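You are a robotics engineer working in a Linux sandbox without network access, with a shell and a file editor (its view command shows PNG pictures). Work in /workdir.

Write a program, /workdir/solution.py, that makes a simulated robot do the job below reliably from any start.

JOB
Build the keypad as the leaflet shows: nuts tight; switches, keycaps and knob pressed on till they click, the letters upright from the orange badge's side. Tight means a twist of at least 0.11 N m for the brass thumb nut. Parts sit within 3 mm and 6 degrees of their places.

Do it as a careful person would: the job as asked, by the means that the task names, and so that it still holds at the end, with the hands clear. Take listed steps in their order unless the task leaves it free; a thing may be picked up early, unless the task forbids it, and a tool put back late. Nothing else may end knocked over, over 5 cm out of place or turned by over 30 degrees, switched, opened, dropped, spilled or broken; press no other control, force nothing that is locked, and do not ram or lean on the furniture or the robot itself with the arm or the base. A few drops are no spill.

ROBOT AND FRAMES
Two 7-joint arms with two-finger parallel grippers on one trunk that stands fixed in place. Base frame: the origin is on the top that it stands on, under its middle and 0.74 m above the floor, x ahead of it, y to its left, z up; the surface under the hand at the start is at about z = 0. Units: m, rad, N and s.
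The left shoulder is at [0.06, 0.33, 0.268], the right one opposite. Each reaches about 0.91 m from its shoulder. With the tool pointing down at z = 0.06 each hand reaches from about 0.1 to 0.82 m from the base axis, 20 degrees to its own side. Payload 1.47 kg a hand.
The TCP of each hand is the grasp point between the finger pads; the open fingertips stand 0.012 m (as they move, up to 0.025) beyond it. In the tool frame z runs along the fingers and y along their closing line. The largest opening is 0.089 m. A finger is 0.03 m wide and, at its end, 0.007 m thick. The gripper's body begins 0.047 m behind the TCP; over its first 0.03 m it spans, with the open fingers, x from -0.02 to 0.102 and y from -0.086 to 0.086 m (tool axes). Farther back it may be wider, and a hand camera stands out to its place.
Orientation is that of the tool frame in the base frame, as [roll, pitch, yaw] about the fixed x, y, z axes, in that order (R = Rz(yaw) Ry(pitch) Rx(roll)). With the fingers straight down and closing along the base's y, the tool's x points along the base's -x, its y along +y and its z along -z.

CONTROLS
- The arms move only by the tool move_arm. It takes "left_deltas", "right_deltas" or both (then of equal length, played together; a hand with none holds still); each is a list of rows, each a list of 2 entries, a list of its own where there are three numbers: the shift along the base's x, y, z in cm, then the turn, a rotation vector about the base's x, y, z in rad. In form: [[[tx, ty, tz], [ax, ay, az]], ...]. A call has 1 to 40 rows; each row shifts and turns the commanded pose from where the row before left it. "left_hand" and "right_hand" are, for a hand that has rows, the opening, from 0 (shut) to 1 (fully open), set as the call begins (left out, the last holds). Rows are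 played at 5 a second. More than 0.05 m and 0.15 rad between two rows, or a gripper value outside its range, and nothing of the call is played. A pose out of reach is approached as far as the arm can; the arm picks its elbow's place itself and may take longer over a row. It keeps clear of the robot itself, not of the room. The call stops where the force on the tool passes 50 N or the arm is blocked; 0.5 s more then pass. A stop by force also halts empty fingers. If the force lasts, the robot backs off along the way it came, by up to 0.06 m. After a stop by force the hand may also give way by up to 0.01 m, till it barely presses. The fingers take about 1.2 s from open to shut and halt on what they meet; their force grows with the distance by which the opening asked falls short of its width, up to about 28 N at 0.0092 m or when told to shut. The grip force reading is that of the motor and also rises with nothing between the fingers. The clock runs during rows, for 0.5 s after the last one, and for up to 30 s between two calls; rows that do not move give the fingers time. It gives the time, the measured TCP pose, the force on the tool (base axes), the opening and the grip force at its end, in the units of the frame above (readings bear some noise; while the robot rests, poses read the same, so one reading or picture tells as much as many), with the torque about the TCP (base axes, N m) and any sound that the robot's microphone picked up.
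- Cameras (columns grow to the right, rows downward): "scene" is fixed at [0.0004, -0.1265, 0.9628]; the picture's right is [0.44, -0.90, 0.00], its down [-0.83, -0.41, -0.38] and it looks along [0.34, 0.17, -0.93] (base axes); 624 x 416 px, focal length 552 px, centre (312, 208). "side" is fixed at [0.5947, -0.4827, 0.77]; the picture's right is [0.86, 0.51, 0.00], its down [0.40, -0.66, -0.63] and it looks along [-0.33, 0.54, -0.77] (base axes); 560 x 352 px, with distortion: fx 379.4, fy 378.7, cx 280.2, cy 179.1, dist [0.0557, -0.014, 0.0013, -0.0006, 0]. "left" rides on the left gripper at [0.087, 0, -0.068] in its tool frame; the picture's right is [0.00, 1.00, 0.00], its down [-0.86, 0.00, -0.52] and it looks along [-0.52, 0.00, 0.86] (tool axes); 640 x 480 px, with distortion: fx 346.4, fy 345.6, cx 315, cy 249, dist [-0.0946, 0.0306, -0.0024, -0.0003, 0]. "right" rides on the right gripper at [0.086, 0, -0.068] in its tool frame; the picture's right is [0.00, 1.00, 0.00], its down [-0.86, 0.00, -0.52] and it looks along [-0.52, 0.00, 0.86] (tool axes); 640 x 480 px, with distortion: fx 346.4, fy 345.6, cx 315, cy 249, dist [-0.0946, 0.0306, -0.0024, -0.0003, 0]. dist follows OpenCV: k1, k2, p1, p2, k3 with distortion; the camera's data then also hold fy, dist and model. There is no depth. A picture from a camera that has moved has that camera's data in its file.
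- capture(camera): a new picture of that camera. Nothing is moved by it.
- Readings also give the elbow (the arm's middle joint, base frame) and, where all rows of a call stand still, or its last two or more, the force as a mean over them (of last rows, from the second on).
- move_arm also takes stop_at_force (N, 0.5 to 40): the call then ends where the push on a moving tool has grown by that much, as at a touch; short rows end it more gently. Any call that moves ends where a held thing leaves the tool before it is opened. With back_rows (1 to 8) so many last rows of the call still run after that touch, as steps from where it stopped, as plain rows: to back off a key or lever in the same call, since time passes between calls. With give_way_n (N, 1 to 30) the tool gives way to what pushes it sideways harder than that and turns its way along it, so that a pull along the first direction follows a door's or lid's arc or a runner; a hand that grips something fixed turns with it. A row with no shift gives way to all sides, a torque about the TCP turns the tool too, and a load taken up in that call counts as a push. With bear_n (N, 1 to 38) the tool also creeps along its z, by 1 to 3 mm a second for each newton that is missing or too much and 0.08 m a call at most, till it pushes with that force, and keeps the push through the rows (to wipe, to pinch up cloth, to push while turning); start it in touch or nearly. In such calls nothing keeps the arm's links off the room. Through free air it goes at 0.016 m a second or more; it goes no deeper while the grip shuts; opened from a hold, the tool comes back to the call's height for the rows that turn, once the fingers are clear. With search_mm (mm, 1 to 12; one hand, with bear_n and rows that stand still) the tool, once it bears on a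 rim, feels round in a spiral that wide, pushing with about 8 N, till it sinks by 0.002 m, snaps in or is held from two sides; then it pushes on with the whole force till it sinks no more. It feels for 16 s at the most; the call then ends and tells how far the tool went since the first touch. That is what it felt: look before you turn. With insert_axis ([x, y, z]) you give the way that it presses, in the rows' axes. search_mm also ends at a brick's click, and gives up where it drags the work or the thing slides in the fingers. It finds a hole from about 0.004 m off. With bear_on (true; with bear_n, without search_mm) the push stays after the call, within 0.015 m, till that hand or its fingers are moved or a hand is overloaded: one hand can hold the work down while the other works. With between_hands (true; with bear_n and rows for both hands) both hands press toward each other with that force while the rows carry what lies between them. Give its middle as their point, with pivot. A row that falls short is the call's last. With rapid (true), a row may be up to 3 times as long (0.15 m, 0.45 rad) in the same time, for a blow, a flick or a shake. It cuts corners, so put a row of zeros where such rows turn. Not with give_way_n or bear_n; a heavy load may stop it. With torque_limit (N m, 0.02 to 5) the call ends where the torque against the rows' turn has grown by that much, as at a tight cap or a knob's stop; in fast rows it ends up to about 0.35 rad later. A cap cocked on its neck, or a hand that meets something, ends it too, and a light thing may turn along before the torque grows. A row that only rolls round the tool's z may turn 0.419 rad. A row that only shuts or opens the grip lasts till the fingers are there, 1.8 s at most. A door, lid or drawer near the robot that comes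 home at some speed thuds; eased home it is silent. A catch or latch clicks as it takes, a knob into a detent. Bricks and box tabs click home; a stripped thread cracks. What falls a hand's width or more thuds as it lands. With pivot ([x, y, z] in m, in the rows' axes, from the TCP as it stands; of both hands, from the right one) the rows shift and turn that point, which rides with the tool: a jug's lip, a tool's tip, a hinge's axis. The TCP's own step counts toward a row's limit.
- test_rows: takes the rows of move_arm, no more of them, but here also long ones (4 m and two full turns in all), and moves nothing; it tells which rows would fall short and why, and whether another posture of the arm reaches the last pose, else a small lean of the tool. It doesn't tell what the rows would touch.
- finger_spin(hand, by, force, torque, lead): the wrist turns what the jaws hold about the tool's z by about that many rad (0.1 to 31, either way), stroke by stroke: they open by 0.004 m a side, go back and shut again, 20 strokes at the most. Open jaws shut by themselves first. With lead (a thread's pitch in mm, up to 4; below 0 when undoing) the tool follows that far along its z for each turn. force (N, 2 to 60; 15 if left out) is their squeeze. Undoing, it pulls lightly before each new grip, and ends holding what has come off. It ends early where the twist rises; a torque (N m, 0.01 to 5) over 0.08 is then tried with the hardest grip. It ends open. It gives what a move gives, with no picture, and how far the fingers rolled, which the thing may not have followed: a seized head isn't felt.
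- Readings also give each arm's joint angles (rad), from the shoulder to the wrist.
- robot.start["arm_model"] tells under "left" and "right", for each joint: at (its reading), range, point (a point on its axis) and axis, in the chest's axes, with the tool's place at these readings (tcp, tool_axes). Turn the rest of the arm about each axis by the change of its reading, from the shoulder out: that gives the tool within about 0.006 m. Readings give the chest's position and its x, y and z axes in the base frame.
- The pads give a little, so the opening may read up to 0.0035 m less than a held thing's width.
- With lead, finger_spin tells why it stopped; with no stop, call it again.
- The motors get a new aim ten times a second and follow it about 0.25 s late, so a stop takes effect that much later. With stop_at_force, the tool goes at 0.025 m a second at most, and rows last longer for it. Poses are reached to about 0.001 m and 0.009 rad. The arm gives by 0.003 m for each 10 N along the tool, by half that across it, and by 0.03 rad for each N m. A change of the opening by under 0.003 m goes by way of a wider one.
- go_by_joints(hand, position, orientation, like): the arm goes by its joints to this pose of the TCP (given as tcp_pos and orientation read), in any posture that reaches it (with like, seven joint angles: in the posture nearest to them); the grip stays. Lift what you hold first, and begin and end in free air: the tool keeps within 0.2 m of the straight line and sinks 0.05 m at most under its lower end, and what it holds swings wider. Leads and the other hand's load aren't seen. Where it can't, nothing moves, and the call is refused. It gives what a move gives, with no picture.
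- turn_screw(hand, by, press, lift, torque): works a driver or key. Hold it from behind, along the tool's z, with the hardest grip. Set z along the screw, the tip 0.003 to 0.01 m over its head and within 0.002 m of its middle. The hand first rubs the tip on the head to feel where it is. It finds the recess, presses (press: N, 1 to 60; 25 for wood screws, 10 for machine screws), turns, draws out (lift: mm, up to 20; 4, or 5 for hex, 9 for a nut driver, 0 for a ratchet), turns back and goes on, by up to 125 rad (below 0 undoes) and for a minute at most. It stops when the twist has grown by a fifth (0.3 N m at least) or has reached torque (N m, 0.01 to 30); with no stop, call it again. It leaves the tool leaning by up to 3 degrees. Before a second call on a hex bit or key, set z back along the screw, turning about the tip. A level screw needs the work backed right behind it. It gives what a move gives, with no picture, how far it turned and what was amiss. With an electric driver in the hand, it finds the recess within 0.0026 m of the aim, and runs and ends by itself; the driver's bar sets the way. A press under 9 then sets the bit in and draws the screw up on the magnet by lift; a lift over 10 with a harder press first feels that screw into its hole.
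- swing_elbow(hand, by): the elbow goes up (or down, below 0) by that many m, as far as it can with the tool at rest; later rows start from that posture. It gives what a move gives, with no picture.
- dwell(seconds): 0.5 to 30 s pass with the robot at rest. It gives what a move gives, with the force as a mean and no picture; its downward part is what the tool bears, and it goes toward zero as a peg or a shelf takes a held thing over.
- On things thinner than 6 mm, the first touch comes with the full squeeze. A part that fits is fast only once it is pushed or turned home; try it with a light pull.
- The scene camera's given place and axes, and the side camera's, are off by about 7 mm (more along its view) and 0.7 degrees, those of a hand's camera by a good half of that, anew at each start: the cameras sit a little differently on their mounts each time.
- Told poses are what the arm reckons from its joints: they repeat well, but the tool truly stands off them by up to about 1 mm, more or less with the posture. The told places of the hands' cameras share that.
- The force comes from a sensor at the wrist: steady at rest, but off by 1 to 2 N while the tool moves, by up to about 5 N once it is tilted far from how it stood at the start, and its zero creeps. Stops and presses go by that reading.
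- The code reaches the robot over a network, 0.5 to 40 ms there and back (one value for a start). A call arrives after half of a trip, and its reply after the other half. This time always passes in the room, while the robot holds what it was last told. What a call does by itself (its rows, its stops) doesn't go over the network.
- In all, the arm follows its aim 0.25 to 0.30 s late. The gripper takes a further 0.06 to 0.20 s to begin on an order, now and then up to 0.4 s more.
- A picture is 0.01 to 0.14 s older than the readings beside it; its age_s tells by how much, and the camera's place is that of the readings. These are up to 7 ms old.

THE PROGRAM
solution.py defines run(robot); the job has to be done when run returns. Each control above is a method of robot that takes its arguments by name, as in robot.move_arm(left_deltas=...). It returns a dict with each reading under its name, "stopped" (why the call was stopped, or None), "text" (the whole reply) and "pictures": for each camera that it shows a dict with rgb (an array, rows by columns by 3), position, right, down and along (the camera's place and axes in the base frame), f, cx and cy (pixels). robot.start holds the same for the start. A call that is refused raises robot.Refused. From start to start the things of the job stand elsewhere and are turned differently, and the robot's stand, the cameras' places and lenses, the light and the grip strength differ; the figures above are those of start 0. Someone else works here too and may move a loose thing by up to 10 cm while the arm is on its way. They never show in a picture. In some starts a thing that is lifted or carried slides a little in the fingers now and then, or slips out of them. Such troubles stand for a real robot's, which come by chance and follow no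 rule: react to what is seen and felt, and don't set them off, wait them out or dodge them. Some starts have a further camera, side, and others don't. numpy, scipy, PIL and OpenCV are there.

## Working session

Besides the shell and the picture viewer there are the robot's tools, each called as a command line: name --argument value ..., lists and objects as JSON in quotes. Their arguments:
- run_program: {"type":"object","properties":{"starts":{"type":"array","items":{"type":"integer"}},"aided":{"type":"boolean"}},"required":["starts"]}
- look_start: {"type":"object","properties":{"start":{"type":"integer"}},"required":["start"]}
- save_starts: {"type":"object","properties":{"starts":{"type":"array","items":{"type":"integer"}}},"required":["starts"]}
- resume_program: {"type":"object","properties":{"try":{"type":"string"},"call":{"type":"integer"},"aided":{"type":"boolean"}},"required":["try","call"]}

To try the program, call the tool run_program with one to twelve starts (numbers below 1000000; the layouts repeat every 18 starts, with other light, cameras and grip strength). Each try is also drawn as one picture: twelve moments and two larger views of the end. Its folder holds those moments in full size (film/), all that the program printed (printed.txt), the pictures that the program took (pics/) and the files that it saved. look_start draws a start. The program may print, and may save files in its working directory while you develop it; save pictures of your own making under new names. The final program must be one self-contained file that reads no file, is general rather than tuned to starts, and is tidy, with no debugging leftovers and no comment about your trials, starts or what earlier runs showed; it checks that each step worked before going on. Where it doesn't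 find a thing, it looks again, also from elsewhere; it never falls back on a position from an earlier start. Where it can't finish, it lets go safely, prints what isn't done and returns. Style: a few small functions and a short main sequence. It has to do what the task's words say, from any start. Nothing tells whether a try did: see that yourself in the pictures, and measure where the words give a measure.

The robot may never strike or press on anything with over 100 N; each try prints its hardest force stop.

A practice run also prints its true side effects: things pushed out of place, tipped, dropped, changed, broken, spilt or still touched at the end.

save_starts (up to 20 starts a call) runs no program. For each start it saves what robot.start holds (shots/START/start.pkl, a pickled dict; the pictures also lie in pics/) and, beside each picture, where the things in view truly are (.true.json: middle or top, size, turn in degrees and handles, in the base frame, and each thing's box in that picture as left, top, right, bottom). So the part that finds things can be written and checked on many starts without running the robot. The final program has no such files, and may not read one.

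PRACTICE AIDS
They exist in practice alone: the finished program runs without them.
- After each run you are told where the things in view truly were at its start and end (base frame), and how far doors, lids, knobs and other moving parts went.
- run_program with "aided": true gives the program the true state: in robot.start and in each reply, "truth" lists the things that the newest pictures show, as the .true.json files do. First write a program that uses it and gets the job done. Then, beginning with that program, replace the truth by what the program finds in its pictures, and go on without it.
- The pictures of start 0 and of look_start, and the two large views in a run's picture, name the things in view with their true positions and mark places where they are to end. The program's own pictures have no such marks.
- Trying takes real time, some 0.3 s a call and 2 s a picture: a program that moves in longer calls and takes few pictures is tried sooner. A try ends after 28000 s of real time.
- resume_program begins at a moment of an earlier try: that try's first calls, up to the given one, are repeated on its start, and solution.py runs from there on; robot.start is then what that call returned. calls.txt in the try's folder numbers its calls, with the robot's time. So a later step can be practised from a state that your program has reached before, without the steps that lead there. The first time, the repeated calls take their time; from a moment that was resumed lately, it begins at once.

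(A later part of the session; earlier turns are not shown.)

```bash
cd /workdir && cat dev/p1_geometry.py dev/p3_room.py
```

```text
"""Builds the shortcut keypad: foam, circuit board, plate, nuts, switches, keycaps and knob."""
import re
from functools import cached_property, lru_cache
from itertools import product

import cv2
import numpy as np
from numpy.linalg import inv, norm
from scipy.spatial import ConvexHull
from scipy.spatial.transform import Rotation

MM, DEG = 0.001, np.pi / 180
X, Y, Z = np.eye(3)


class Trouble(Exception):
    """A step did not work out."""


# ------------------------------------------------------------------ poses (most take whole stacks)

def pose(at=(0, 0, 0), turn=(0, 0, 0)):
    """A 4x4 pose from a place and a rotation vector."""
    at, turn = np.broadcast_arrays(np.asarray(at, float), np.asarray(turn, float))
    T = np.zeros(at.shape[:-1] + (4, 4))
    T[..., :3, :3] = Rotation.from_rotvec(turn.reshape(-1, 3).copy()).as_matrix().reshape(at.shape + (3,))
    T[..., :3, 3], T[..., 3, 3] = at, 1
    return T


def along(axis, length):
    return pose(np.multiply.outer(length, axis))


def about(axis, angle):
    return pose(turn=np.multiply.outer(angle, axis))


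def with_axes(at, axes):
    return pose(at, Rotation.from_matrix(np.transpose(axes)).as_rotvec())


def apply(T, points):
    moved = np.atleast_2d(points) @ np.swapaxes(T[..., :3, :3], -1, -2) + T[..., None, :3, 3]
    return moved if np.ndim(points) > 1 else moved[..., 0, :]


def turn_between(A, B):
    return Rotation.from_matrix(B[..., :3, :3] @ np.swapaxes(A[..., :3, :3], -1, -2)).as_rotvec()


def tilt(T):
    return np.arccos(np.clip(T[..., 2, 2], -1, 1))


def level(T):
    """The same pose with its z axis set plumb."""
    return pose(T[..., :3, 3]) @ about(Z, np.arctan2(T[..., 1, 0] - T[..., 0, 1], T[..., 0, 0] + T[..., 1, 1]))


def unit(v):
    return v / np.maximum(norm(v, axis=-1, keepdims=True), 1e-12)


def from_line(points, a, b):
    """How far the points are from the stretch between a and b."""
    share = np.clip((points - a) @ (b - a) / ((b - a) @ (b - a)), 0, 1)
    return norm(points - a - share[..., None] * (b - a), axis=-1)


def grid(*axes):
    return np.stack(np.meshgrid(*axes, indexing='ij'), -1).reshape(-1, len(axes))


def turns(count):
    return np.arange(count) * 2 * np.pi / count


DOWN = about(Y, np.pi)


# ------------------------------------------------------------------ shapes (given in mm)

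def ring(z, w, d=None, corner=0.0, at=(0, 0)):
    """A rounded rectangle w by d at height z; a circle if d is None."""
    if d is None:
        xy = w / 2 * 1.004 * np.c_[np.cos(turns(24)), np.sin(turns(24))]
    else:
        xy = np.array([(sx * (w / 2 - corner + corner * np.cos(a)), sy * (d / 2 - corner + corner * np.sin(a)))
                       for sx in (-1, 1) for sy in (-1, 1) for a in np.linspace(0, np.pi / 2, 4)])
    return np.c_[xy + at, np.full(len(xy), z)] * MM


class Solid:
    """A convex body of one paint: the hull of some points."""

    def __init__(self, paint, *points):
        hull = ConvexHull(np.unique(np.vstack(points).round(7), axis=0))
        self.paint, self.corners = paint, hull.points[hull.vertices]
        self.middle, self.half = (hull.max_bound + hull.min_bound) / 2, (hull.max_bound - hull.min_bound) / 2
        self.faces, self.normals = hull.points[hull.simplices], hull.equations[:, :3]
        self.planes = np.unique(hull.equations.round(6), axis=0)
        f, k = np.nonzero(hull.neighbors > np.arange(len(hull.simplices))[:, None])
        sides = np.stack([self.normals[f], self.normals[hull.neighbors[f, k]]], 1)
        ends = np.stack([self.faces[f, (k + 1) % 3], self.faces[f, (k + 2) % 3]], 1)
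        bend = (sides[:, 0] * sides[:, 1]).sum(1)
        self.sides, self.ends, self.sharp = sides[bend < 0.9999], ends[bend < 0.9999], bend[bend < 0.9999] < 0.8

    def edges(self, eye):
        """Points and directions along the outline and the creases that face the eye."""
        step = np.clip(self.half.max() / 11, 0.5 * MM, 3 * MM)
        facing = np.einsum('ijk,ik->ij', self.sides, eye - self.ends[:, 0]) > 0
        ends = self.ends[(facing.sum(1) == 1) | (facing.all(1) & self.sharp)]
        run = ends[:, 1] - ends[:, 0]
        length = norm(run, axis=1)
        total = np.cumsum(length)
        marks = np.arange(step / 2, length.sum(), step)
        i = np.searchsorted(total, marks).clip(max=len(total) - 1)
        return np.c_[ends[i, 1] - run[i] * ((total[i] - marks) / length[i])[:, None], unit(run[i])]

    def surface(self, step):
        """Points all over the faces, about a step apart, and their normals."""
        a, sides = self.faces[:, 0], self.faces[:, 1:] - self.faces[:, :1]
        total = np.cumsum(norm(np.cross(sides[:, 0], sides[:, 1]), axis=1) / 2) / step ** 2
        marks = np.arange(0.5, total[-1])
        i, uv = np.searchsorted(total, marks), np.outer(marks, [0.7549, 0.5698]) % 1
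        uv = np.where(uv.sum(1, keepdims=True) > 1, 1 - uv, uv)
        return a[i] + np.einsum('ij,ijk->ik', uv, sides[i]), self.normals[i]

    @cached_property
    def skin(self):
        return np.vstack([self.corners, self.surface(self.half.max() / 5)[0]])

    def distance(self, points, within):
        """At least how far the points lie outside the body; worked out closely only within that reach."""
        out = np.abs(points - self.middle) - self.half
        out = norm(np.maximum(out, 0), axis=-1) + np.minimum(out.max(-1), 0)
        near = out < within
        out[near] = np.maximum(out[near], (points[near] @ self.planes[:, :3].T + self.planes[:, 3]).max(-1))
        return out

    def hides(self, eye, points, margin):
        """Which points lie behind or inside the body, grown by the margin."""
        n, c = self.planes[:, :3], self.planes[:, 3] - margin
        start = eye @ n.T + c
        rate = points @ n.T + c - start
        t = -start / np.where(np.abs(rate) < 1e-12, 1e-12, rate)
        return np.where(rate < 0, t, 0).max(-1) < np.minimum(np.where(rate >= 0, t, 1).min(-1), 1)


class Shape:
    """Solids that move as one."""

    def __init__(self, *solids):
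        self.solids, self.bodies = solids, [solid for solid in solids if solid.paint != 'hole']
        self.skin = np.vstack([solid.skin for solid in self.bodies])
        self.hull = Solid(None, *(solid.corners for solid in solids))
        self.middle, self.half = self.hull.middle, self.hull.half

    def joined(self, other, T):
        return Shape(*self.solids, *(Solid(solid.paint, apply(T, solid.corners)) for solid in other.solids))

    def hides(self, eye, points, margin):
        hidden = self.hull.hides(eye, points, margin)
        if hidden.any():
            hidden[hidden] = np.any([solid.hides(eye, points[hidden], margin) for solid in self.bodies], 0)
        return hidden

    @lru_cache(None)
    def speckles(self, count):
        """About so many points on the outer faces, with their normals, by paint. Upright steel only mirrors."""
        step, found = np.sqrt(sum(ConvexHull(solid.corners).area for solid in self.bodies) / count), {}
        for solid in self.bodies:
            points, normals = solid.surface(step)
            gaps = [other.distance(points + out * normals, MM) for other in self.solids for out in (0.03 * MM, 1.2 * MM)]
            shown = (np.min(gaps, 0) > 0) & ((solid.paint != 'steel') | (np.abs(normals[:, 2]) > 0.9))
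            found.setdefault(solid.paint, []).extend(np.c_[points, normals][shown])
        return {paint: np.float32(rows) for paint, rows in found.items() if rows}


class Thing:
    """Something in the room, where it was last seen, and whether a close look has borne that out."""

    def __init__(self, kind, T, shape=None):
        self.kind, self.pose, self.shape, self.sure = kind, T, shape or SHAPES[kind], False

    @property
    def centre(self):
        return apply(self.pose, self.shape.middle)

    def covers(self, points, margin=0.0):
        """Which of the points lie over or under the thing."""
        return (np.abs(apply(inv(self.pose), points))[..., :2] < self.shape.half[:2] + margin).all(-1)


def prism(paint, z0, z1, *outline, **where):
    return Solid(paint, ring(z0, *outline, **where), ring(z1, *outline, **where))


def mark(paint, z, *outline, **where):
    """A hole or an inlay in a face at height z."""
    return prism(paint, z - 0.04, z + 0.04, *outline, **where)


def strip(paint, thickness, *fittings):
    return Shape(prism(paint, 0, thickness, 196, 42, 3), *(mark('hole', thickness, 5.5, at=at) for at in STUDS), *fittings)


def keycap(paint):
    return Shape(Solid(paint, ring(0, 18, 18, 1.3), ring(8.5, 17.5, 17.5, 1.6), ring(12, 15.2, 15.2, 1.7)),
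                 mark('hole', 0, 5.8, 5.8))


def finger_plate(y0, y1, y1_behind, width, z0, z1, corner):
    pad = ring(y0, width, z0 - z1, corner, at=(0, (z0 + z1) / 2))[:, [0, 2, 1]]
    back = pad.copy()
    back[:, 1] = np.interp(pad[:, 2] / MM, [z1, z0], [y1_behind, y1]) * MM
    return Solid('robot', pad, back)


# A thing's origin is in the middle of its underside; x is the reading direction and y points away from the badge.
STUDS, KEYS, SHAFT = [(-87, 7), (87, 7)], [(-58 + 21 * i, 0) for i in range(5)], (55, 0)
CAPS = ['red', 'green', 'yellow', 'blue', 'white']
SHAPES = {
    'base': Shape(prism('steel', 0, 10.8, 199.6, 51.4, 4),
                  *(Solid('steel', ring(11, 4.8, at=at), ring(25.5, 4.8, at=at), ring(26.6, 3, at=at)) for at in STUDS)),
    'foam': strip('foam', 3),
    'circuit': strip('green', 1.6, prism('steel', 1.6, 5.8, 12, 12, at=SHAFT), prism('steel', 5.8, 19, 6, at=SHAFT)),
    'plate': strip('purple', 5, *(mark('hole', 5, 14, 14, at=at) for at in KEYS), mark('hole', 5, 14.7, 14.7, at=SHAFT)),
    'nut': Shape(prism('brass', 0, 3, 12.5), Solid('brass', ring(3, 17.7), ring(9.8, 17.7), ring(10.6, 16)),
                 mark('hole', 10.6, 5.6), mark('hole', 0, 5.6)),
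    'switch': Shape(prism('black', 0, 4.5, 13.7, 13.7), prism('black', 4.5, 4.8, 14.7, 14.7),
                    Solid('white', ring(4.8, 14.7, 14.7, 1), ring(9.9, 13.8, 13.8, 1), ring(10.7, 12.4, 12.4, 1)),
                    prism('red', 10.7, 11.2, 6.3, 6.3), prism('red', 11.2, 15.8, 3.6, 3.6, 1.5)),
    'knob': Shape(Solid('black', ring(0, 19.5), ring(14.3, 19.5), ring(15.8, 17.4)), mark('steel', 15.8, 16.2),
                  mark('hole', 0, 6.5)),
    **{colour: keycap(colour) for colour in CAPS},
    'board': Shape(prism('wood', 0, 8, 560, 250, 8), *(prism('wood', 8, 17, 6, 26, at=(x, 88)) for x in (-125, -15, 95, 205)),
                   *(prism('wood', 8, 17, 26, 6, at=(-238, y)) for y in (-45, 65))),
    'leaflet': Shape(Solid('paper', ring(0, 422, 200, at=(0, 97)), ring(262, 422, 3, at=(0, 149)))),
    # The ground that the base and the fingers take up when it is set down.
    'site': Shape(mark('wood', 0, 224, 86)),
    # The robot's camera stand and the columns of its arms, in the base frame.
    'stand': Shape(prism('robot', 0, 45, 102), prism('robot', 45, 92, 72), prism('robot', 90, 106, 190, 58, 6, at=(-22, 0)),
                   Solid('robot', ring(100, 36, at=(-2, 0)), ring(700, 36, at=(-150, 0)))),
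    'columns': Shape(*(prism('robot', 0, top, w, at=(60, y)) for y in (-330, 330) for top, w in ((12, 127), (330, 96)))),
}

# A finger's origin is in the middle of its pad's end, with y pointing outward.
FINGER = Shape(finger_plate(0, 2, 2, 28, -1, -37.1, 0.6), finger_plate(2, 6.7, 8.35, 32.6, 0, -38, 3),
               finger_plate(5, 13.85, 13.95, 16.9, -11.1, -45, 0.3),
               Solid('robot', *[ring(x, 11.9, at=(10.95, -45.4))[:, [2, 0, 1]] for x in (-13.8, 13.8)]))
LINKAGE = Shape(Solid('robot', MM * np.array([(x, y, z) for x in (-15, 15) for y, z in
                                              ((3, -44), (18, -45), (42, -58), (42, -85), (-12, -85))])))
OPEN = 88.9 * MM


def tip_reach(width):
    """How far the fingertips stand beyond the TCP at this opening."""
    return -31.9 * MM + np.sqrt((56.3 * MM) ** 2 - (width / 2 - 8.6 * MM) ** 2)


def finger_poses(width):
    return about(Z, turns(2)) @ pose([0, width / 2, tip_reach(width)])


def balls(points, radius):
    return np.concatenate([points, np.broadcast_to(radius, points.shape[:-1])[..., None]], -1)


@lru_cache(300)
def hand_balls(width):
    """Balls (x, y, z, radius) in the tool frame that cover the hand, with a margin where it is bulky."""
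    finger = np.vstack([grid(np.linspace(-14, 14, 7), [0, 7], [-4, -9, -15, -22, -30]), grid(np.linspace(-14, 14, 7), [1, 6.7], [0]),
                        grid([-16.3, 16.3], [2, 7], [-2, -6, -12, -20, -30]), grid([-8, 0, 8], [14], [-11, -16, -22, -30]),
                        grid([-8, 0, 8], [10], [-5]), grid([-8, 0, 8], [12.5], [-8])]) * MM
    side = width / MM * 0.35 + 40
    body = [balls(grid([0], [-side, side], [-62, -85]), 21), balls(grid([0], [8 - side, side - 8], [-48]), 19),
            balls(grid([0], [-22, 22], [-78, -105, -130]), 39), balls(grid([-40], [-12, 12], [-100]), 25),
            balls(np.array([(90, 0, -80), (88, 0, -95), (60, 0, -115)]), 25), balls(grid([0], [0], [-165, -205, -240]), 53)]
    return np.vstack([balls(apply(finger_poses(width), finger).reshape(-1, 3), 0), np.vstack(body) * MM])


# ------------------------------------------------------------------ the room

CELL = 2 * MM
TABLE = grid(np.arange(0, 0.62, CELL), np.arange(-0.6, 0.599, CELL), [0]).reshape(-1, 600, 3)


class Room:
    """All that the arms have to keep clear of. The parts that are fitted count as the base's own shape."""

    def __init__(self):
        self.things, self.fitted, self.mistakes = [Thing('stand', pose()), Thing('columns', pose())], [], []
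        self.surveyed = False

    def all(self, *kinds):
        return [thing for thing in self.things if thing.kind in kinds]

    def but(self, *things):
        return [thing for thing in self.things if thing not in things]

    @property
    def keypad(self):
        if not self.all('base'):
            raise Trouble('the base is not to be seen')
        return self.all('base')[0]

    def ground(self, points):
        """The height of the table or the board under the points."""
        return sum(8 * MM * board.covers(points) for board in self.all('board'))

    def litter(self, spot):
        """The loose parts that lie on that thing or right beside it."""
        return [part for part in self.all(*STRIPS, *SMALL) if spot.covers(apply(part.pose, part.shape.skin), 5 * MM).any()]

    def clearance(self, spheres, ignore=(), within=12 * MM):
        """The least gap between each stack of balls and the room, as far as it is under the reach given."""
        points, radii = spheres[..., :3], spheres[..., 3]
        gap = np.minimum.reduce([points[..., 2], 0.6 - np.abs(points[..., 1]), 0.64 - points[..., 0], radii + within]) - radii
        for thing in self.but(*ignore):
            reach = np.abs(thing.pose[:3, :3]) @ thing.shape.half + within
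            near = np.logical_and.reduce([np.abs(points[..., k] - thing.centre[k]) < reach[k] + radii for k in range(3)])
            if near.any():
                local, r = apply(inv(thing.pose), points[near]), radii[near]
                gap[near] = np.minimum.reduce([gap[near]] + [s.distance(local, r + within) - r for s in thing.shape.bodies])
        return gap.min(-1, initial=within)

    def hidden(self, eyes, point):
        """From which of the eyes something tall stands before the point."""
        rays = point + np.linspace(0.25, 1, 12)[:, None] * (eyes - point)[:, None]
        return self.clearance(balls(rays, 9 * MM)) < 0

    def leeway(self, points, things):
        """How far the ground is flat and free of these things around each point."""
        free = np.uint8(cv2.Laplacian(self.ground(TABLE), -1) == 0)
        for thing in things:
            for solid in thing.shape.solids[thing.kind == 'board':]:
                cells = (apply(thing.pose, solid.corners) - TABLE[0, 0])[:, [1, 0]] / CELL
                cv2.fillConvexPoly(free, cv2.convexHull(cells.round().astype(np.int32)), 0)
        return sample(cv2.distanceTransform(free, cv2.DIST_L2, 5), (points - TABLE[0, 0])[..., [1, 0]] / CELL) * CELL
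```

```bash
cd /workdir && cat dev/p2_view.py dev/p4_find.py
```

```text
# ---------------------------------------------------------------- pictures

# Each paint's log brightness, warmth and greenness, and how far these may be off.
PAINTS = {
    'mat': [(4.55, -0.38, 0.075), (0.7, 0.15, 0.06)], 'wood': [(4.85, 0.61, 0.1), (0.7, 0.16, 0.06)],
    'red': [(4.35, 1.15, -0.4), (1, 0.65, 0.3)], 'green': [(4.35, -0.2, 0.68), (0.9, 0.5, 0.45)],
    'yellow': [(4.55, 1.65, 0.6), (0.9, 0.7, 0.35)], 'blue': [(4.4, -0.95, -0.01), (0.9, 0.45, 0.1)],
    'white': [(5.3, 0.13, 0.045), (0.85, 0.22, 0.07)], 'black': [(3.3, 0.1, 0.07), (0.8, 0.9, 0.15)],
    'brass': [(4.7, 0.95, 0.28), (1.2, 0.55, 0.13)], 'steel': [(5.2, 0.13, 0.045), (1, 0.22, 0.07)],
    'foam': [(4.1, 0.08, 0.03), (0.45, 0.2, 0.07)], 'purple': [(4.8, -0.22, -0.35), (0.8, 0.3, 0.2)],
    'orange': [(4.7, 1.4, 0.1), (1.2, 0.6, 0.22)], 'mustard': [(4.3, 1.45, 0.55), (1.3, 0.8, 0.38)],
    'paper': [(5.2, 0.15, 0.05), (0.9, 0.3, 0.1)],
}


def sample(image, uv, how=cv2.INTER_LINEAR):
    """The image's values at pixel places of any shape."""
    flat = np.asarray(uv, np.float32).reshape(-1, 2)
    block = np.resize(flat, (len(flat) // 512 + 1, 512, 2))
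    values = cv2.remap(image, block, None, how, borderMode=cv2.BORDER_REPLICATE)
    return values.reshape(-1, *image.shape[2:])[:len(flat)].reshape(*np.shape(uv)[:-1], *image.shape[2:])


def even_tones(rgb):
    """Log brightness, warmth and greenness, with the light evened out by way of the mat and the wood in view."""
    tones = np.log(rgb + 6) @ np.float32([[1 / 3, 1, -0.5], [1 / 3, 0, 1], [1 / 3, -1, -0.5]])
    off = tones[::4, ::4] - np.float32([PAINTS[paint][0] for paint in ('mat', 'wood')])[:, None, None]
    cast = np.zeros(3)
    for gate in ((1, 0.25, 0.08), (1, 0.15, 0.06), (1.3, 0.14, 0.05)):
        weight = np.exp(-(np.square(np.square((off - cast) / gate))).sum(3, keepdims=True)) + 1e-9
        cast = (off * weight).sum((0, 1, 2)) / weight.sum()
    light = np.concatenate([off * weight, weight], 3).sum(0)
    light = cv2.GaussianBlur(light, (0, 0), 3) + 0.05 * cv2.GaussianBlur(light, (0, 0), 12) + 0.005 * light.mean((0, 1))
    return tones - cv2.resize(np.float32(light[..., :3] / light[..., 3:]), rgb.shape[1::-1])


class View:
    """A hand camera's picture, with the pose of the tool that carried the camera."""

    def __init__(self, picture, tool, mount, width):
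        self.rgb = picture['rgb'].astype(np.float32)
        self.focal = np.array([picture['f'], picture.get('fy', picture['f'])])
        self.centre = np.array([picture['cx'], picture['cy']])
        self.dist = np.array(picture.get('dist', np.zeros(5)))
        self.camera = tool @ mount
        self.eye = self.camera[:3, 3]
        self.fingers = [Thing('finger', tool @ F, shape) for F in finger_poses(width) for shape in (FINGER, LINKAGE)]
        self.unexplained, self.maps = None, {}

    @cached_property
    def likeness(self):
        """For each paint, how well each pixel matches it, from 0 to 100."""
        tones = cv2.split(even_tones(self.rgb))
        misses = {paint: sum(cv2.pow((tone - middle) / half, 6) for tone, middle, half in zip(tones, *box))
                  for paint, box in PAINTS.items()}
        misses['brass'] = np.where(self.rgb[..., 0] > 242, np.minimum(misses['brass'], 0.6), misses['brass'])  # glare
        return {paint: np.int8(100 / (1 + miss)) for paint, miss in misses.items()}

    def explain(self, things):
        """From now on, what these things and the fingers account for is no evidence of anything else."""
        solids = [(solid.paint, apply(thing.pose, solid.skin)) for thing in self.fingers + things for solid in thing.shape.solids]
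        masks = {}
        for paint, points in sorted(solids, key=lambda solid: solid[1][:, 2].max()):
            uv = self.project(points[(points - self.eye) @ self.camera[:3, 2] > 0.02])
            if paint != 'wood' and self.shows(uv, -40).any():
                outline = cv2.convexHull(uv.round().astype(np.int32))
                for under in masks.values() if paint in ('foam', 'green', 'purple') else ():
                    cv2.fillConvexPoly(under, outline, 0)
                paint = 'green' if paint == 'hole' else paint  # the circuit board shows through the plate
                cv2.fillConvexPoly(masks.setdefault(paint, np.zeros(self.rgb.shape[:2], np.uint8)), outline, 1)
        self.unexplained, self.maps = np.ones(self.rgb.shape[:2], bool), {}
        self.unexplained[[0, -1]] = self.unexplained[:, [0, -1]] = False
        for paint, mask in masks.items():
            theirs = True if paint in ('robot', 'paper') else self.likeness[paint] > 15
            self.unexplained &= ~(theirs & (cv2.dilate(mask, np.ones((7, 7))) > 0))

    def pixels(self, points):
        """The flat index of the pixel where each point shows; of one on the border, if it lies outside."""
        u, v = np.moveaxis(self.project(points) + 0.5, -1, 0).astype(np.int32)
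        height, width = self.rgb.shape[:2]
        return v.clip(0, height - 1) * width + u.clip(0, width - 1)

    def evidence(self, paint, pixels):
        """How much these pixels speak for the paint (up to 1) or against it (down to -1)."""
        if paint not in self.maps:
            match = self.likeness[paint] / np.float32(100)
            ground = np.maximum(self.likeness['mat'], self.likeness['wood'] * (paint != 'wood')) / np.float32(100)
            self.maps[paint] = np.int8(100 * self.unexplained * (match * (1 - 0.7 * ground) - (1 - match) * (0.4 + 0.6 * ground)))
        return self.maps[paint].take(pixels) / np.float32(100)

    def project(self, points):
        q = (points - self.eye.astype(points.dtype)) @ self.camera[:3, :3].astype(points.dtype)
        x, y = (np.clip(q[..., k] / np.maximum(q[..., 2], 1e-3), -1.6, 1.6) for k in (0, 1))
        k1, k2, p1, p2, k3 = self.dist.tolist()
        r2 = x * x + y * y
        gain = 1 + r2 * (k1 + r2 * (k2 + r2 * k3))
        return np.stack([x * gain + 2 * p1 * x * y + p2 * (r2 + 2 * x * x),
                         y * gain + p1 * (r2 + 2 * y * y) + 2 * p2 * x * y], -1) * self.focal + self.centre

    def shows(self, uv, border=5):
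        return ((uv > border) & (uv < np.array(self.rgb.shape[1::-1]) - 1 - border)).all(-1)

    def edge_points(self, shape, T, blockers=()):
        """The shape's visible edge points in its own frame, with their pixels and normals there."""
        eye = apply(inv(T), self.eye)
        found = np.vstack([solid.edges(eye) for solid in shape.solids])
        found = found[self.shows(self.project(apply(T, found[:, :3])))]
        found = found[~shape.hides(eye, found[:, :3], -0.02 * MM)]
        for thing in blockers:
            local = inv(thing.pose)
            found = found[~thing.shape.hides(apply(local, self.eye), apply(local @ T, found[:, :3]), 0.7 * MM)]
        uv = self.project(apply(T, found[:, :3]))
        run = unit(self.project(apply(T, found[:, :3] + 0.1 * MM * found[:, 3:])) - uv)
        return found[:, :3], uv, np.c_[run[:, 1], -run[:, 0]]

    def nearest_edges(self, uv, normal, radius):
        """The shift along each normal to the picture's edge there, and how clear that edge is, from 0 to 1."""
        steps = np.arange(-radius - 1, radius + 1.1, 0.5)
        line = uv[:, None] + steps[:, None] * normal[:, None]
        across = np.c_[-normal[:, 1], normal[:, 0]][:, None]
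        profile = sum(sample(self.rgb, line + k * across, cv2.INTER_CUBIC) for k in (-1, 0, 1)) / 3
        slope = norm(profile[:, 2:] - profile[:, :-2], axis=2) / np.sqrt(profile.mean((1, 2)) / 80 + 0.1)[:, None]
        shift, height = best_peak(slope, np.sqrt(slope) * np.exp(-(steps[1:-1] / radius) ** 2))
        return shift, np.clip(height / 12, 0, 1) ** 2

    def finger_edges(self, finger, uv, normal, radius):
        """The same for the outline of a finger, where the picture steps from dark to bright."""
        mask = np.zeros(self.rgb.shape[:2], np.float32)
        for solid in FINGER.solids:
            cv2.fillConvexPoly(mask, cv2.convexHull(self.project(apply(finger, solid.corners)).round().astype(np.int32)), 1)
        outward = np.trunc(1.1 * (sample(mask, uv - 2.5 * normal) - sample(mask, uv + 2.5 * normal)))
        steps = np.arange(-radius - 3, radius + 3.1, 0.5)
        grey = sample(self.rgb, uv[:, None] + steps[:, None] * (outward[:, None] * normal)[:, None], cv2.INTER_CUBIC).mean(2)
        inside, outside, rise = grey[:, :-12], grey[:, 12:], grey[:, 7:-5] - grey[:, 5:-7]
        shift, height = best_peak(rise, rise / (inside + 20) * (outside > 1.5 * inside + 8))
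        return outward * shift, 1.0 * (height > 5)


def best_peak(curves, merit):
    """For curves sampled each half pixel about a middle: the place and height of the peak with the most merit."""
    before, peak, after = curves[:, :-2], curves[:, 1:-1], curves[:, 2:]
    merit = merit[:, 1:-1] * (peak >= before) * (peak > after)
    best = np.arange(len(curves)), merit.argmax(1)
    fraction = 0.5 * (before - after)[best] / np.minimum((before - 2 * peak + after)[best], -1e-6)
    return (best[1] - merit.shape[1] // 2 + np.clip(fraction, -1, 1)) / 2, peak[best] * (merit[best] > 0)


def edge_rates(view, frame, points, uv, normal):
    """How far the edge points shift along their normals for a small motion of the frame on which they ride."""
    rate = np.stack([((view.project(apply(frame, points + 1e-5 * e)) - uv) * normal).sum(1) / 1e-5 for e in (X, Y, Z)], 1)
    return np.c_[rate, np.cross(points, rate)]


def robust_step(rows, radius, slack, moved):
    """The motion that best explains rows of (rates, shifts, weights), held back by the slack about the first guess,
    and the share of the edges that agree with it."""
    J, shift, weight = (np.concatenate(column) for column in zip(*rows))
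    stiffness, step = 1 / np.square(slack), np.zeros(6)
    for scale in (1.0, 0.6, 0.4, 0.3, 0.25, 0.25):
        w = weight / (1 + ((shift - J @ step) / (scale * radius)) ** 2) ** 2 / (0.5 * radius) ** 2
        step = np.linalg.solve(J.T @ (J * w[:, None]) + np.diag(stiffness), J.T @ (w * shift) - stiffness * moved)
    return step, np.sum(weight * (np.abs(shift - J @ step) < 0.9)) / max(len(shift), 40)


def fit_edges(views, shape, T, slack, blockers=(), radii=(7, 5, 4, 3, 2, 2)):
    """Refines a pose on the pictures' edges. Gives it and the share of its edges that were found."""
    moved, share = np.zeros(6), 0.0
    for radius in radii:
        rows = []
        for view in views:
            points, uv, normal = view.edge_points(shape, T, [*view.fingers, *blockers])
            rows.append((edge_rates(view, T, points, uv, normal), *view.nearest_edges(uv, normal, radius)))
        change, share = robust_step(rows, radius, slack, moved)
        T, moved = T @ pose(change[:3], change[3:]), moved + change
    return T, share


def fit_mount(shots, mount):
    """Finds where the camera truly sits on the hand, from its fingers in shots of (picture, opening).
    Gives the mount and the share of the fingers' edges that were found."""
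    moved, share = np.zeros(6), 0.0
    for radius in (30, 24, 18, 12, 8, 5, 3, 2, 2, 2):
        rows = []
        for picture, width in shots:
            view = View(picture, pose(), mount, width)
            for finger in finger_poses(width):
                points, uv, normal = view.edge_points(FINGER, finger)
                rates = -edge_rates(view, mount, apply(inv(mount) @ finger, points), uv, normal)
                rows.append((rates, *view.finger_edges(finger, uv, normal, radius)))
        change, share = robust_step(rows, radius, [4 * MM] * 3 + [0.005] * 3, moved)
        mount, moved = mount @ pose(change[:3], change[3:]), moved + change
    return mount, share


# ------------------------------------------------------------------ finding things

# The parts of the kit and how many there are of each.
STRIPS = ['foam', 'circuit', 'plate']
LONG, SMALL = ['base', *STRIPS], ['nut', 'switch', *CAPS, 'knob']
KIT = {**dict.fromkeys(LONG + SMALL, 1), 'nut': 2, 'switch': 5}

# Each keycap's legend, its width in mm, and whether it is paler (1) or darker (-1) than the cap.
LEGENDS = {'red': ('ESC', 11.6, 1), 'green': ('GO', 8.6, 1), 'yellow': ('ON', 8.2, -1), 'blue': ('UP', 7.8, 1),
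           'white': ('RUN', 11.6, -1)}


@lru_cache(None)
def lettering(kind):
    """A picture of the keycap's legend, with 4 pixels to the mm."""
    word, width, ink = LEGENDS[kind]
    page = cv2.putText(np.zeros((160, 400), np.uint8), word, (20, 120), cv2.FONT_HERSHEY_SIMPLEX, 4, 255, 16)
    x, y, w, h = cv2.boundingRect(page)
    half = round(width * 2)
    letters = cv2.resize(np.float32(page[y:y + h, x:x + w]), (2 * half, 18), interpolation=cv2.INTER_AREA)
    return ink * cv2.GaussianBlur(np.pad(letters, ((5, 5), (25 - half, 25 - half))), (0, 0), 1.2)


def read_legend(views, kind, T, trust=0.0):
    """The keycap's pose, turned so that its legend reads best, and how well it does; about 0 is middling."""
    face = (grid(15.5 - np.arange(32), np.arange(54) - 26.5, [48])[:, [1, 0, 2]] * MM / 4).reshape(32, 54, 3)
    poses, matches = T @ about(Z, turns(4)), np.array([trust, 0, 0, 0])
    views = [view for view in views if unit(view.eye - T[:3, 3]) @ T[:3, 2] > 0.3]
    for k, turned in enumerate(poses):
        for view in views:
            patch = sample(view.rgb, view.project(apply(turned, face))).mean(2)
            matches[k] += (cv2.matchTemplate(patch, lettering(kind), cv2.TM_CCOEFF_NORMED).max() - 0.55) / len(views)
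    return poses[matches.argmax()], matches.max()


def colour_score(views, shape, poses, count):
    """How well the pictures show the shape's paints where it would be at each of the poses; about 1 at best."""
    speckles, poses, total = shape.speckles(count), np.float32(poses), 0
    eyes = apply(inv(poses), np.float32([view.eye for view in views])) - np.float32(shape.middle)
    far = norm(eyes, axis=-1, keepdims=True)
    eyes *= far.reshape(-1, len(views), 1).mean(0) ** 2 / far ** 3
    for paint, rows in speckles.items():
        points = apply(poses, rows[:, :3])
        for k, view in enumerate(views):
            facing = np.maximum(eyes[..., k, :] @ rows[:, 3:].T, 0)
            total += (facing * view.evidence(paint, view.pixels(points))).sum(-1)
    return total * 4 / sum(map(len, speckles.values())) / len(views)


def climb(views, shape, poses, stride, count):
    """Improves the poses on the colour score, by steps up to the stride along and about their axes.
    Gives those that did best, the best first, with their scores."""
    middle, poses = pose(shape.middle), poses.reshape(-1, 4, 4)
    moving = np.diag(stride)[np.flatnonzero(stride)]
    for scale in np.geomspace(1, 0.15, 9):
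        steps = scale * np.vstack([np.zeros(6), moving, -moving])
        scores = colour_score(views, shape, poses[:, None] @ middle @ pose(steps[:, :3], steps[:, 3:]) @ inv(middle), count)
        up, down = np.split(scores[:, 1:] - scores[:, :1], 2, axis=1)
        step = (up - down) / (np.maximum(-2 * (up + down), np.abs(up - down)) + 1e-3) @ moving * scale
        poses = poses @ middle @ pose(step[:, :3], step[:, 3:]) @ inv(middle)
        poses = poses[np.argsort(-scores.max(1))[:max(6, int(0.7 * len(poses)))]]
    scores = colour_score(views, shape, poses, count)
    return poses[np.argsort(-scores)], np.sort(scores)[::-1]


def rough_poses(views, shape, point, count):
    """Poses of a small part near the point, an upright one first, with their colour scores."""
    centred = pose(-shape.middle)
    upright = pose(point + grid([-3, 3], [-3, 3], [0]) * MM)[:, None] @ about(Z, np.array([0, 30, 60]) * DEG)
    tumbled = about(Z, turns(8))[:, None, None] @ about(X, np.array([35, 90, 130, 180]) * DEG)[:, None] @ about(Z, [0, 45 * DEG])
    first, scores = climb(views, shape, upright @ centred, [4 * MM] * 3 + [0, 0, 0.3], count)
    others, more = climb(views, shape, pose(apply(first[0], shape.middle)) @ tumbled @ centred, [2.5 * MM] * 3 + [0.3] * 3, count)
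    return np.vstack([first[:1], others]), np.r_[scores[0], more - 0.08]


def locate(views, part, blockers=()):
    """The part's pose near where it is thought to be, however it lies, and the share of its edges that were found."""
    shape, found = part.shape, []
    if part.kind in LONG:
        guesses = part.pose @ pose(grid([-8, 8], [-4, 4], [0]) * MM)
        flat = climb(views, shape, level(guesses), [6 * MM, 5 * MM, 4 * MM, 0, 0, 0.05], 1200)[0][0]
        free = climb(views, shape, guesses, [6 * MM, 5 * MM, 4 * MM, 0.12, 0.04, 0.05], 1200)[0][0]
        guesses, over, count = np.array([flat, free, part.pose]), about(Z, np.pi), 1200
    else:
        guesses, count = rough_poses(views, shape, part.centre, 250)[0][:5], 250
        over = pose(shape.middle) @ about(X, np.pi) @ pose(-shape.middle)
    for T in [*guesses, *guesses @ over]:
        upright = tilt(T) < 1e-4
        T, share = fit_edges(views, shape, T, [2 * MM] * 3 + [0.004 if upright else 0.2] * 2 + [0.2], blockers)
        T, match = read_legend(views, part.kind, T) if part.kind in CAPS else (T, 0)
        merit = share + 0.5 * match + 0.3 * colour_score(views, shape, T[None], count)[0]
        found.append((merit + upright * (0.02 if part.kind in LONG else 0.08), T, share))
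    return max(found, key=lambda fit: fit[0])[1:]


class Plan:
    """The table from above, pieced together from pictures."""

    def __init__(self, views, room):
        tops = [room.ground(TABLE)] + [part.covers(TABLE) * (part.centre[2] + 5 * MM) for part in room.all(*LONG)]
        self.points = TABLE + np.multiply.outer(np.max(tops, 0) + 9 * MM, Z)
        self.views, self.pixels = views, [view.pixels(np.float32(self.points)) for view in views]
        self.weights = [np.float32(unit(view.eye - self.points)[..., 2] ** 6) for view in views]
        self.explain(room.things)

    def explain(self, things):
        for view in self.views:
            view.explain(things)

    def evidence(self, paints):
        total, shown = 0, 0.03
        for view, pixels, weight in zip(self.views, self.pixels, self.weights):
            total += weight * np.max([view.evidence(paint, pixels) for paint in paints], 0)
            shown += weight * view.unexplained.take(pixels)
        return total / shown

    def patches(self, paints, half, yaws, count):
        """Poses of the rectangles of that half size which stand out most in these paints, with their merits."""
        evidence, rim = self.evidence(paints), 8 * MM
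        cells = np.arange(-int((norm(half) + rim) / CELL) - 1, int((norm(half) + rim) / CELL) + 2)
        offsets = grid(cells, cells, [0]).reshape(len(cells), len(cells), 3) * CELL
        merit, best = np.full(evidence.shape, -9.0), np.zeros(evidence.shape)
        for yaw in yaws:
            out = (np.abs(apply(about(Z, -yaw), offsets))[..., :2] - half).max(-1)
            inside, around = out < 0, (out > 2 * MM) & (out < rim)
            found = cv2.filter2D(evidence, -1, np.float32(inside / inside.sum() - 0.6 * around / around.sum()))
            merit, best = np.maximum(merit, found), np.where(found > merit, yaw, best)
        while merit.max() > 0.5 and count:
            cell, count = np.unravel_index(merit.argmax(), merit.shape), count - 1
            yield pose(self.points[cell], best[cell] * Z), merit.max()
            merit[norm(self.points - self.points[cell], axis=2) < 1.5 * half.min()] = -9

    def heaps(self):
        """Bodies that cover the heaps of cloth."""
        for paint in ('red', 'orange', 'mustard', 'green'):
            mask = cv2.morphologyEx(np.uint8(cv2.blur(self.evidence([paint]), (5, 5)) > 0.2), cv2.MORPH_OPEN, np.ones((15, 15)))
            count, labels = cv2.connectedComponents(mask)
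            for k in range(1, count):
                foot = TABLE[labels == k]
                yield Thing('cloth', pose(), Shape(Solid(paint, foot, foot + 20 * MM * Z, 0.6 * foot + 0.4 * foot.mean(0) + 70 * MM * Z)))

    def nearest(self, point):
        """The four pictures that show the point best."""
        shown = [view for view in self.views if view.shows(view.project(point), 12)] or self.views
        return sorted(shown, key=lambda view: norm(view.eye - point) - view.unexplained.take(view.pixels(point)))[:4]


def find_furniture(views, room):
    """Finds the wooden board and the leaflet behind it."""
    shape = SHAPES['board']
    for board, _ in Plan(views, room).patches(['wood'], shape.half[:2], np.arange(-102, -77, 3) * DEG, 1):
        board = climb(views, shape, board @ along(Z, -9 * MM), [4 * MM, 4 * MM, 0, 0, 0, 0.02], 3000)[0][0]
        board = fit_edges(views, Shape(shape.solids[0]), board, [3 * MM, 3 * MM, 1e-5, 1e-4, 1e-4, 0.02])[0]
        guesses = board @ pose(grid(np.linspace(-0.16, 0.16, 9), [0.145, 0.185], [0]))
        leaflet = climb(views, SHAPES['leaflet'], guesses, [20 * MM, 20 * MM, 0, 0, 0, 0.08], 2000)[0][0]
        room.things += [Thing('board', board), Thing('leaflet', leaflet)]


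def find_long_parts(plan, room, known):
    """Finds the base and the loose strips, where they stand out or where they were known to be."""
    for kind in (kind for kind in LONG if kind not in room.fitted and not room.all(kind)):
        guesses = [part for part in known if part.kind == kind]
        shape = guesses[0].shape if guesses else SHAPES[kind]
        paints = [SHAPES[layer].solids[0].paint for layer in LONG if layer == kind or (kind == 'base' and layer in room.fitted)]
        guesses += [Thing(kind, T @ along(Z, -5 * MM), shape) for T, _ in plan.patches(paints, shape.half[:2], turns(72)[:36], 1)]
        fits = [(*locate(plan.nearest(part.centre), part), part) for part in guesses]
        if fits:
            T, _, part = max(fits, key=lambda fit: fit[1])
            part.pose = T
            room.things.append(part)
            plan.explain(room.things)


def find_small_parts(plan, room):
    """Finds as many of each small part as are still loose, the likeliest first."""
    missing, suspects = {kind: KIT[kind] - room.fitted.count(kind) for kind in SMALL}, []
    for kind in filter(missing.get, SMALL):
        for T, merit in plan.patches(list(SHAPES[kind].speckles(80)), np.full(2, 8 * MM), [0.0], 14):
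            poses, scores = rough_poses(plan.nearest(T[:3, 3]), SHAPES[kind], T[:3, 3], 80)
            part = Thing(kind, poses[scores.argmax()])
            doubts = sum(other.kind == kind and norm(other.centre - part.centre) < 10 * MM for other in room.mistakes)
            suspects.append((scores.max() * merit * 0.6 ** doubts, part))
    for score, part in sorted(suspects, key=lambda suspect: -suspect[0]):
        if missing[part.kind] and score > 0.15 and all(norm(part.centre - other.centre) > 10 * MM for other in room.all(*SMALL)):
            room.things.append(part)
            missing[part.kind] -= 1


def map_table(views, room):
    """Finds all that lies on the table anew, but for a base that is known for sure."""
    known = room.all(*LONG)
    room.things = room.all('stand', 'columns', 'board', 'leaflet') + [base for base in room.all('base') if base.sure]
    if not room.all('board'):
        find_furniture(views, room)
    plan = Plan(views, room)
    find_long_parts(plan, room, known)
    room.things += plan.heaps()
    find_small_parts(Plan(views, room), room)
```

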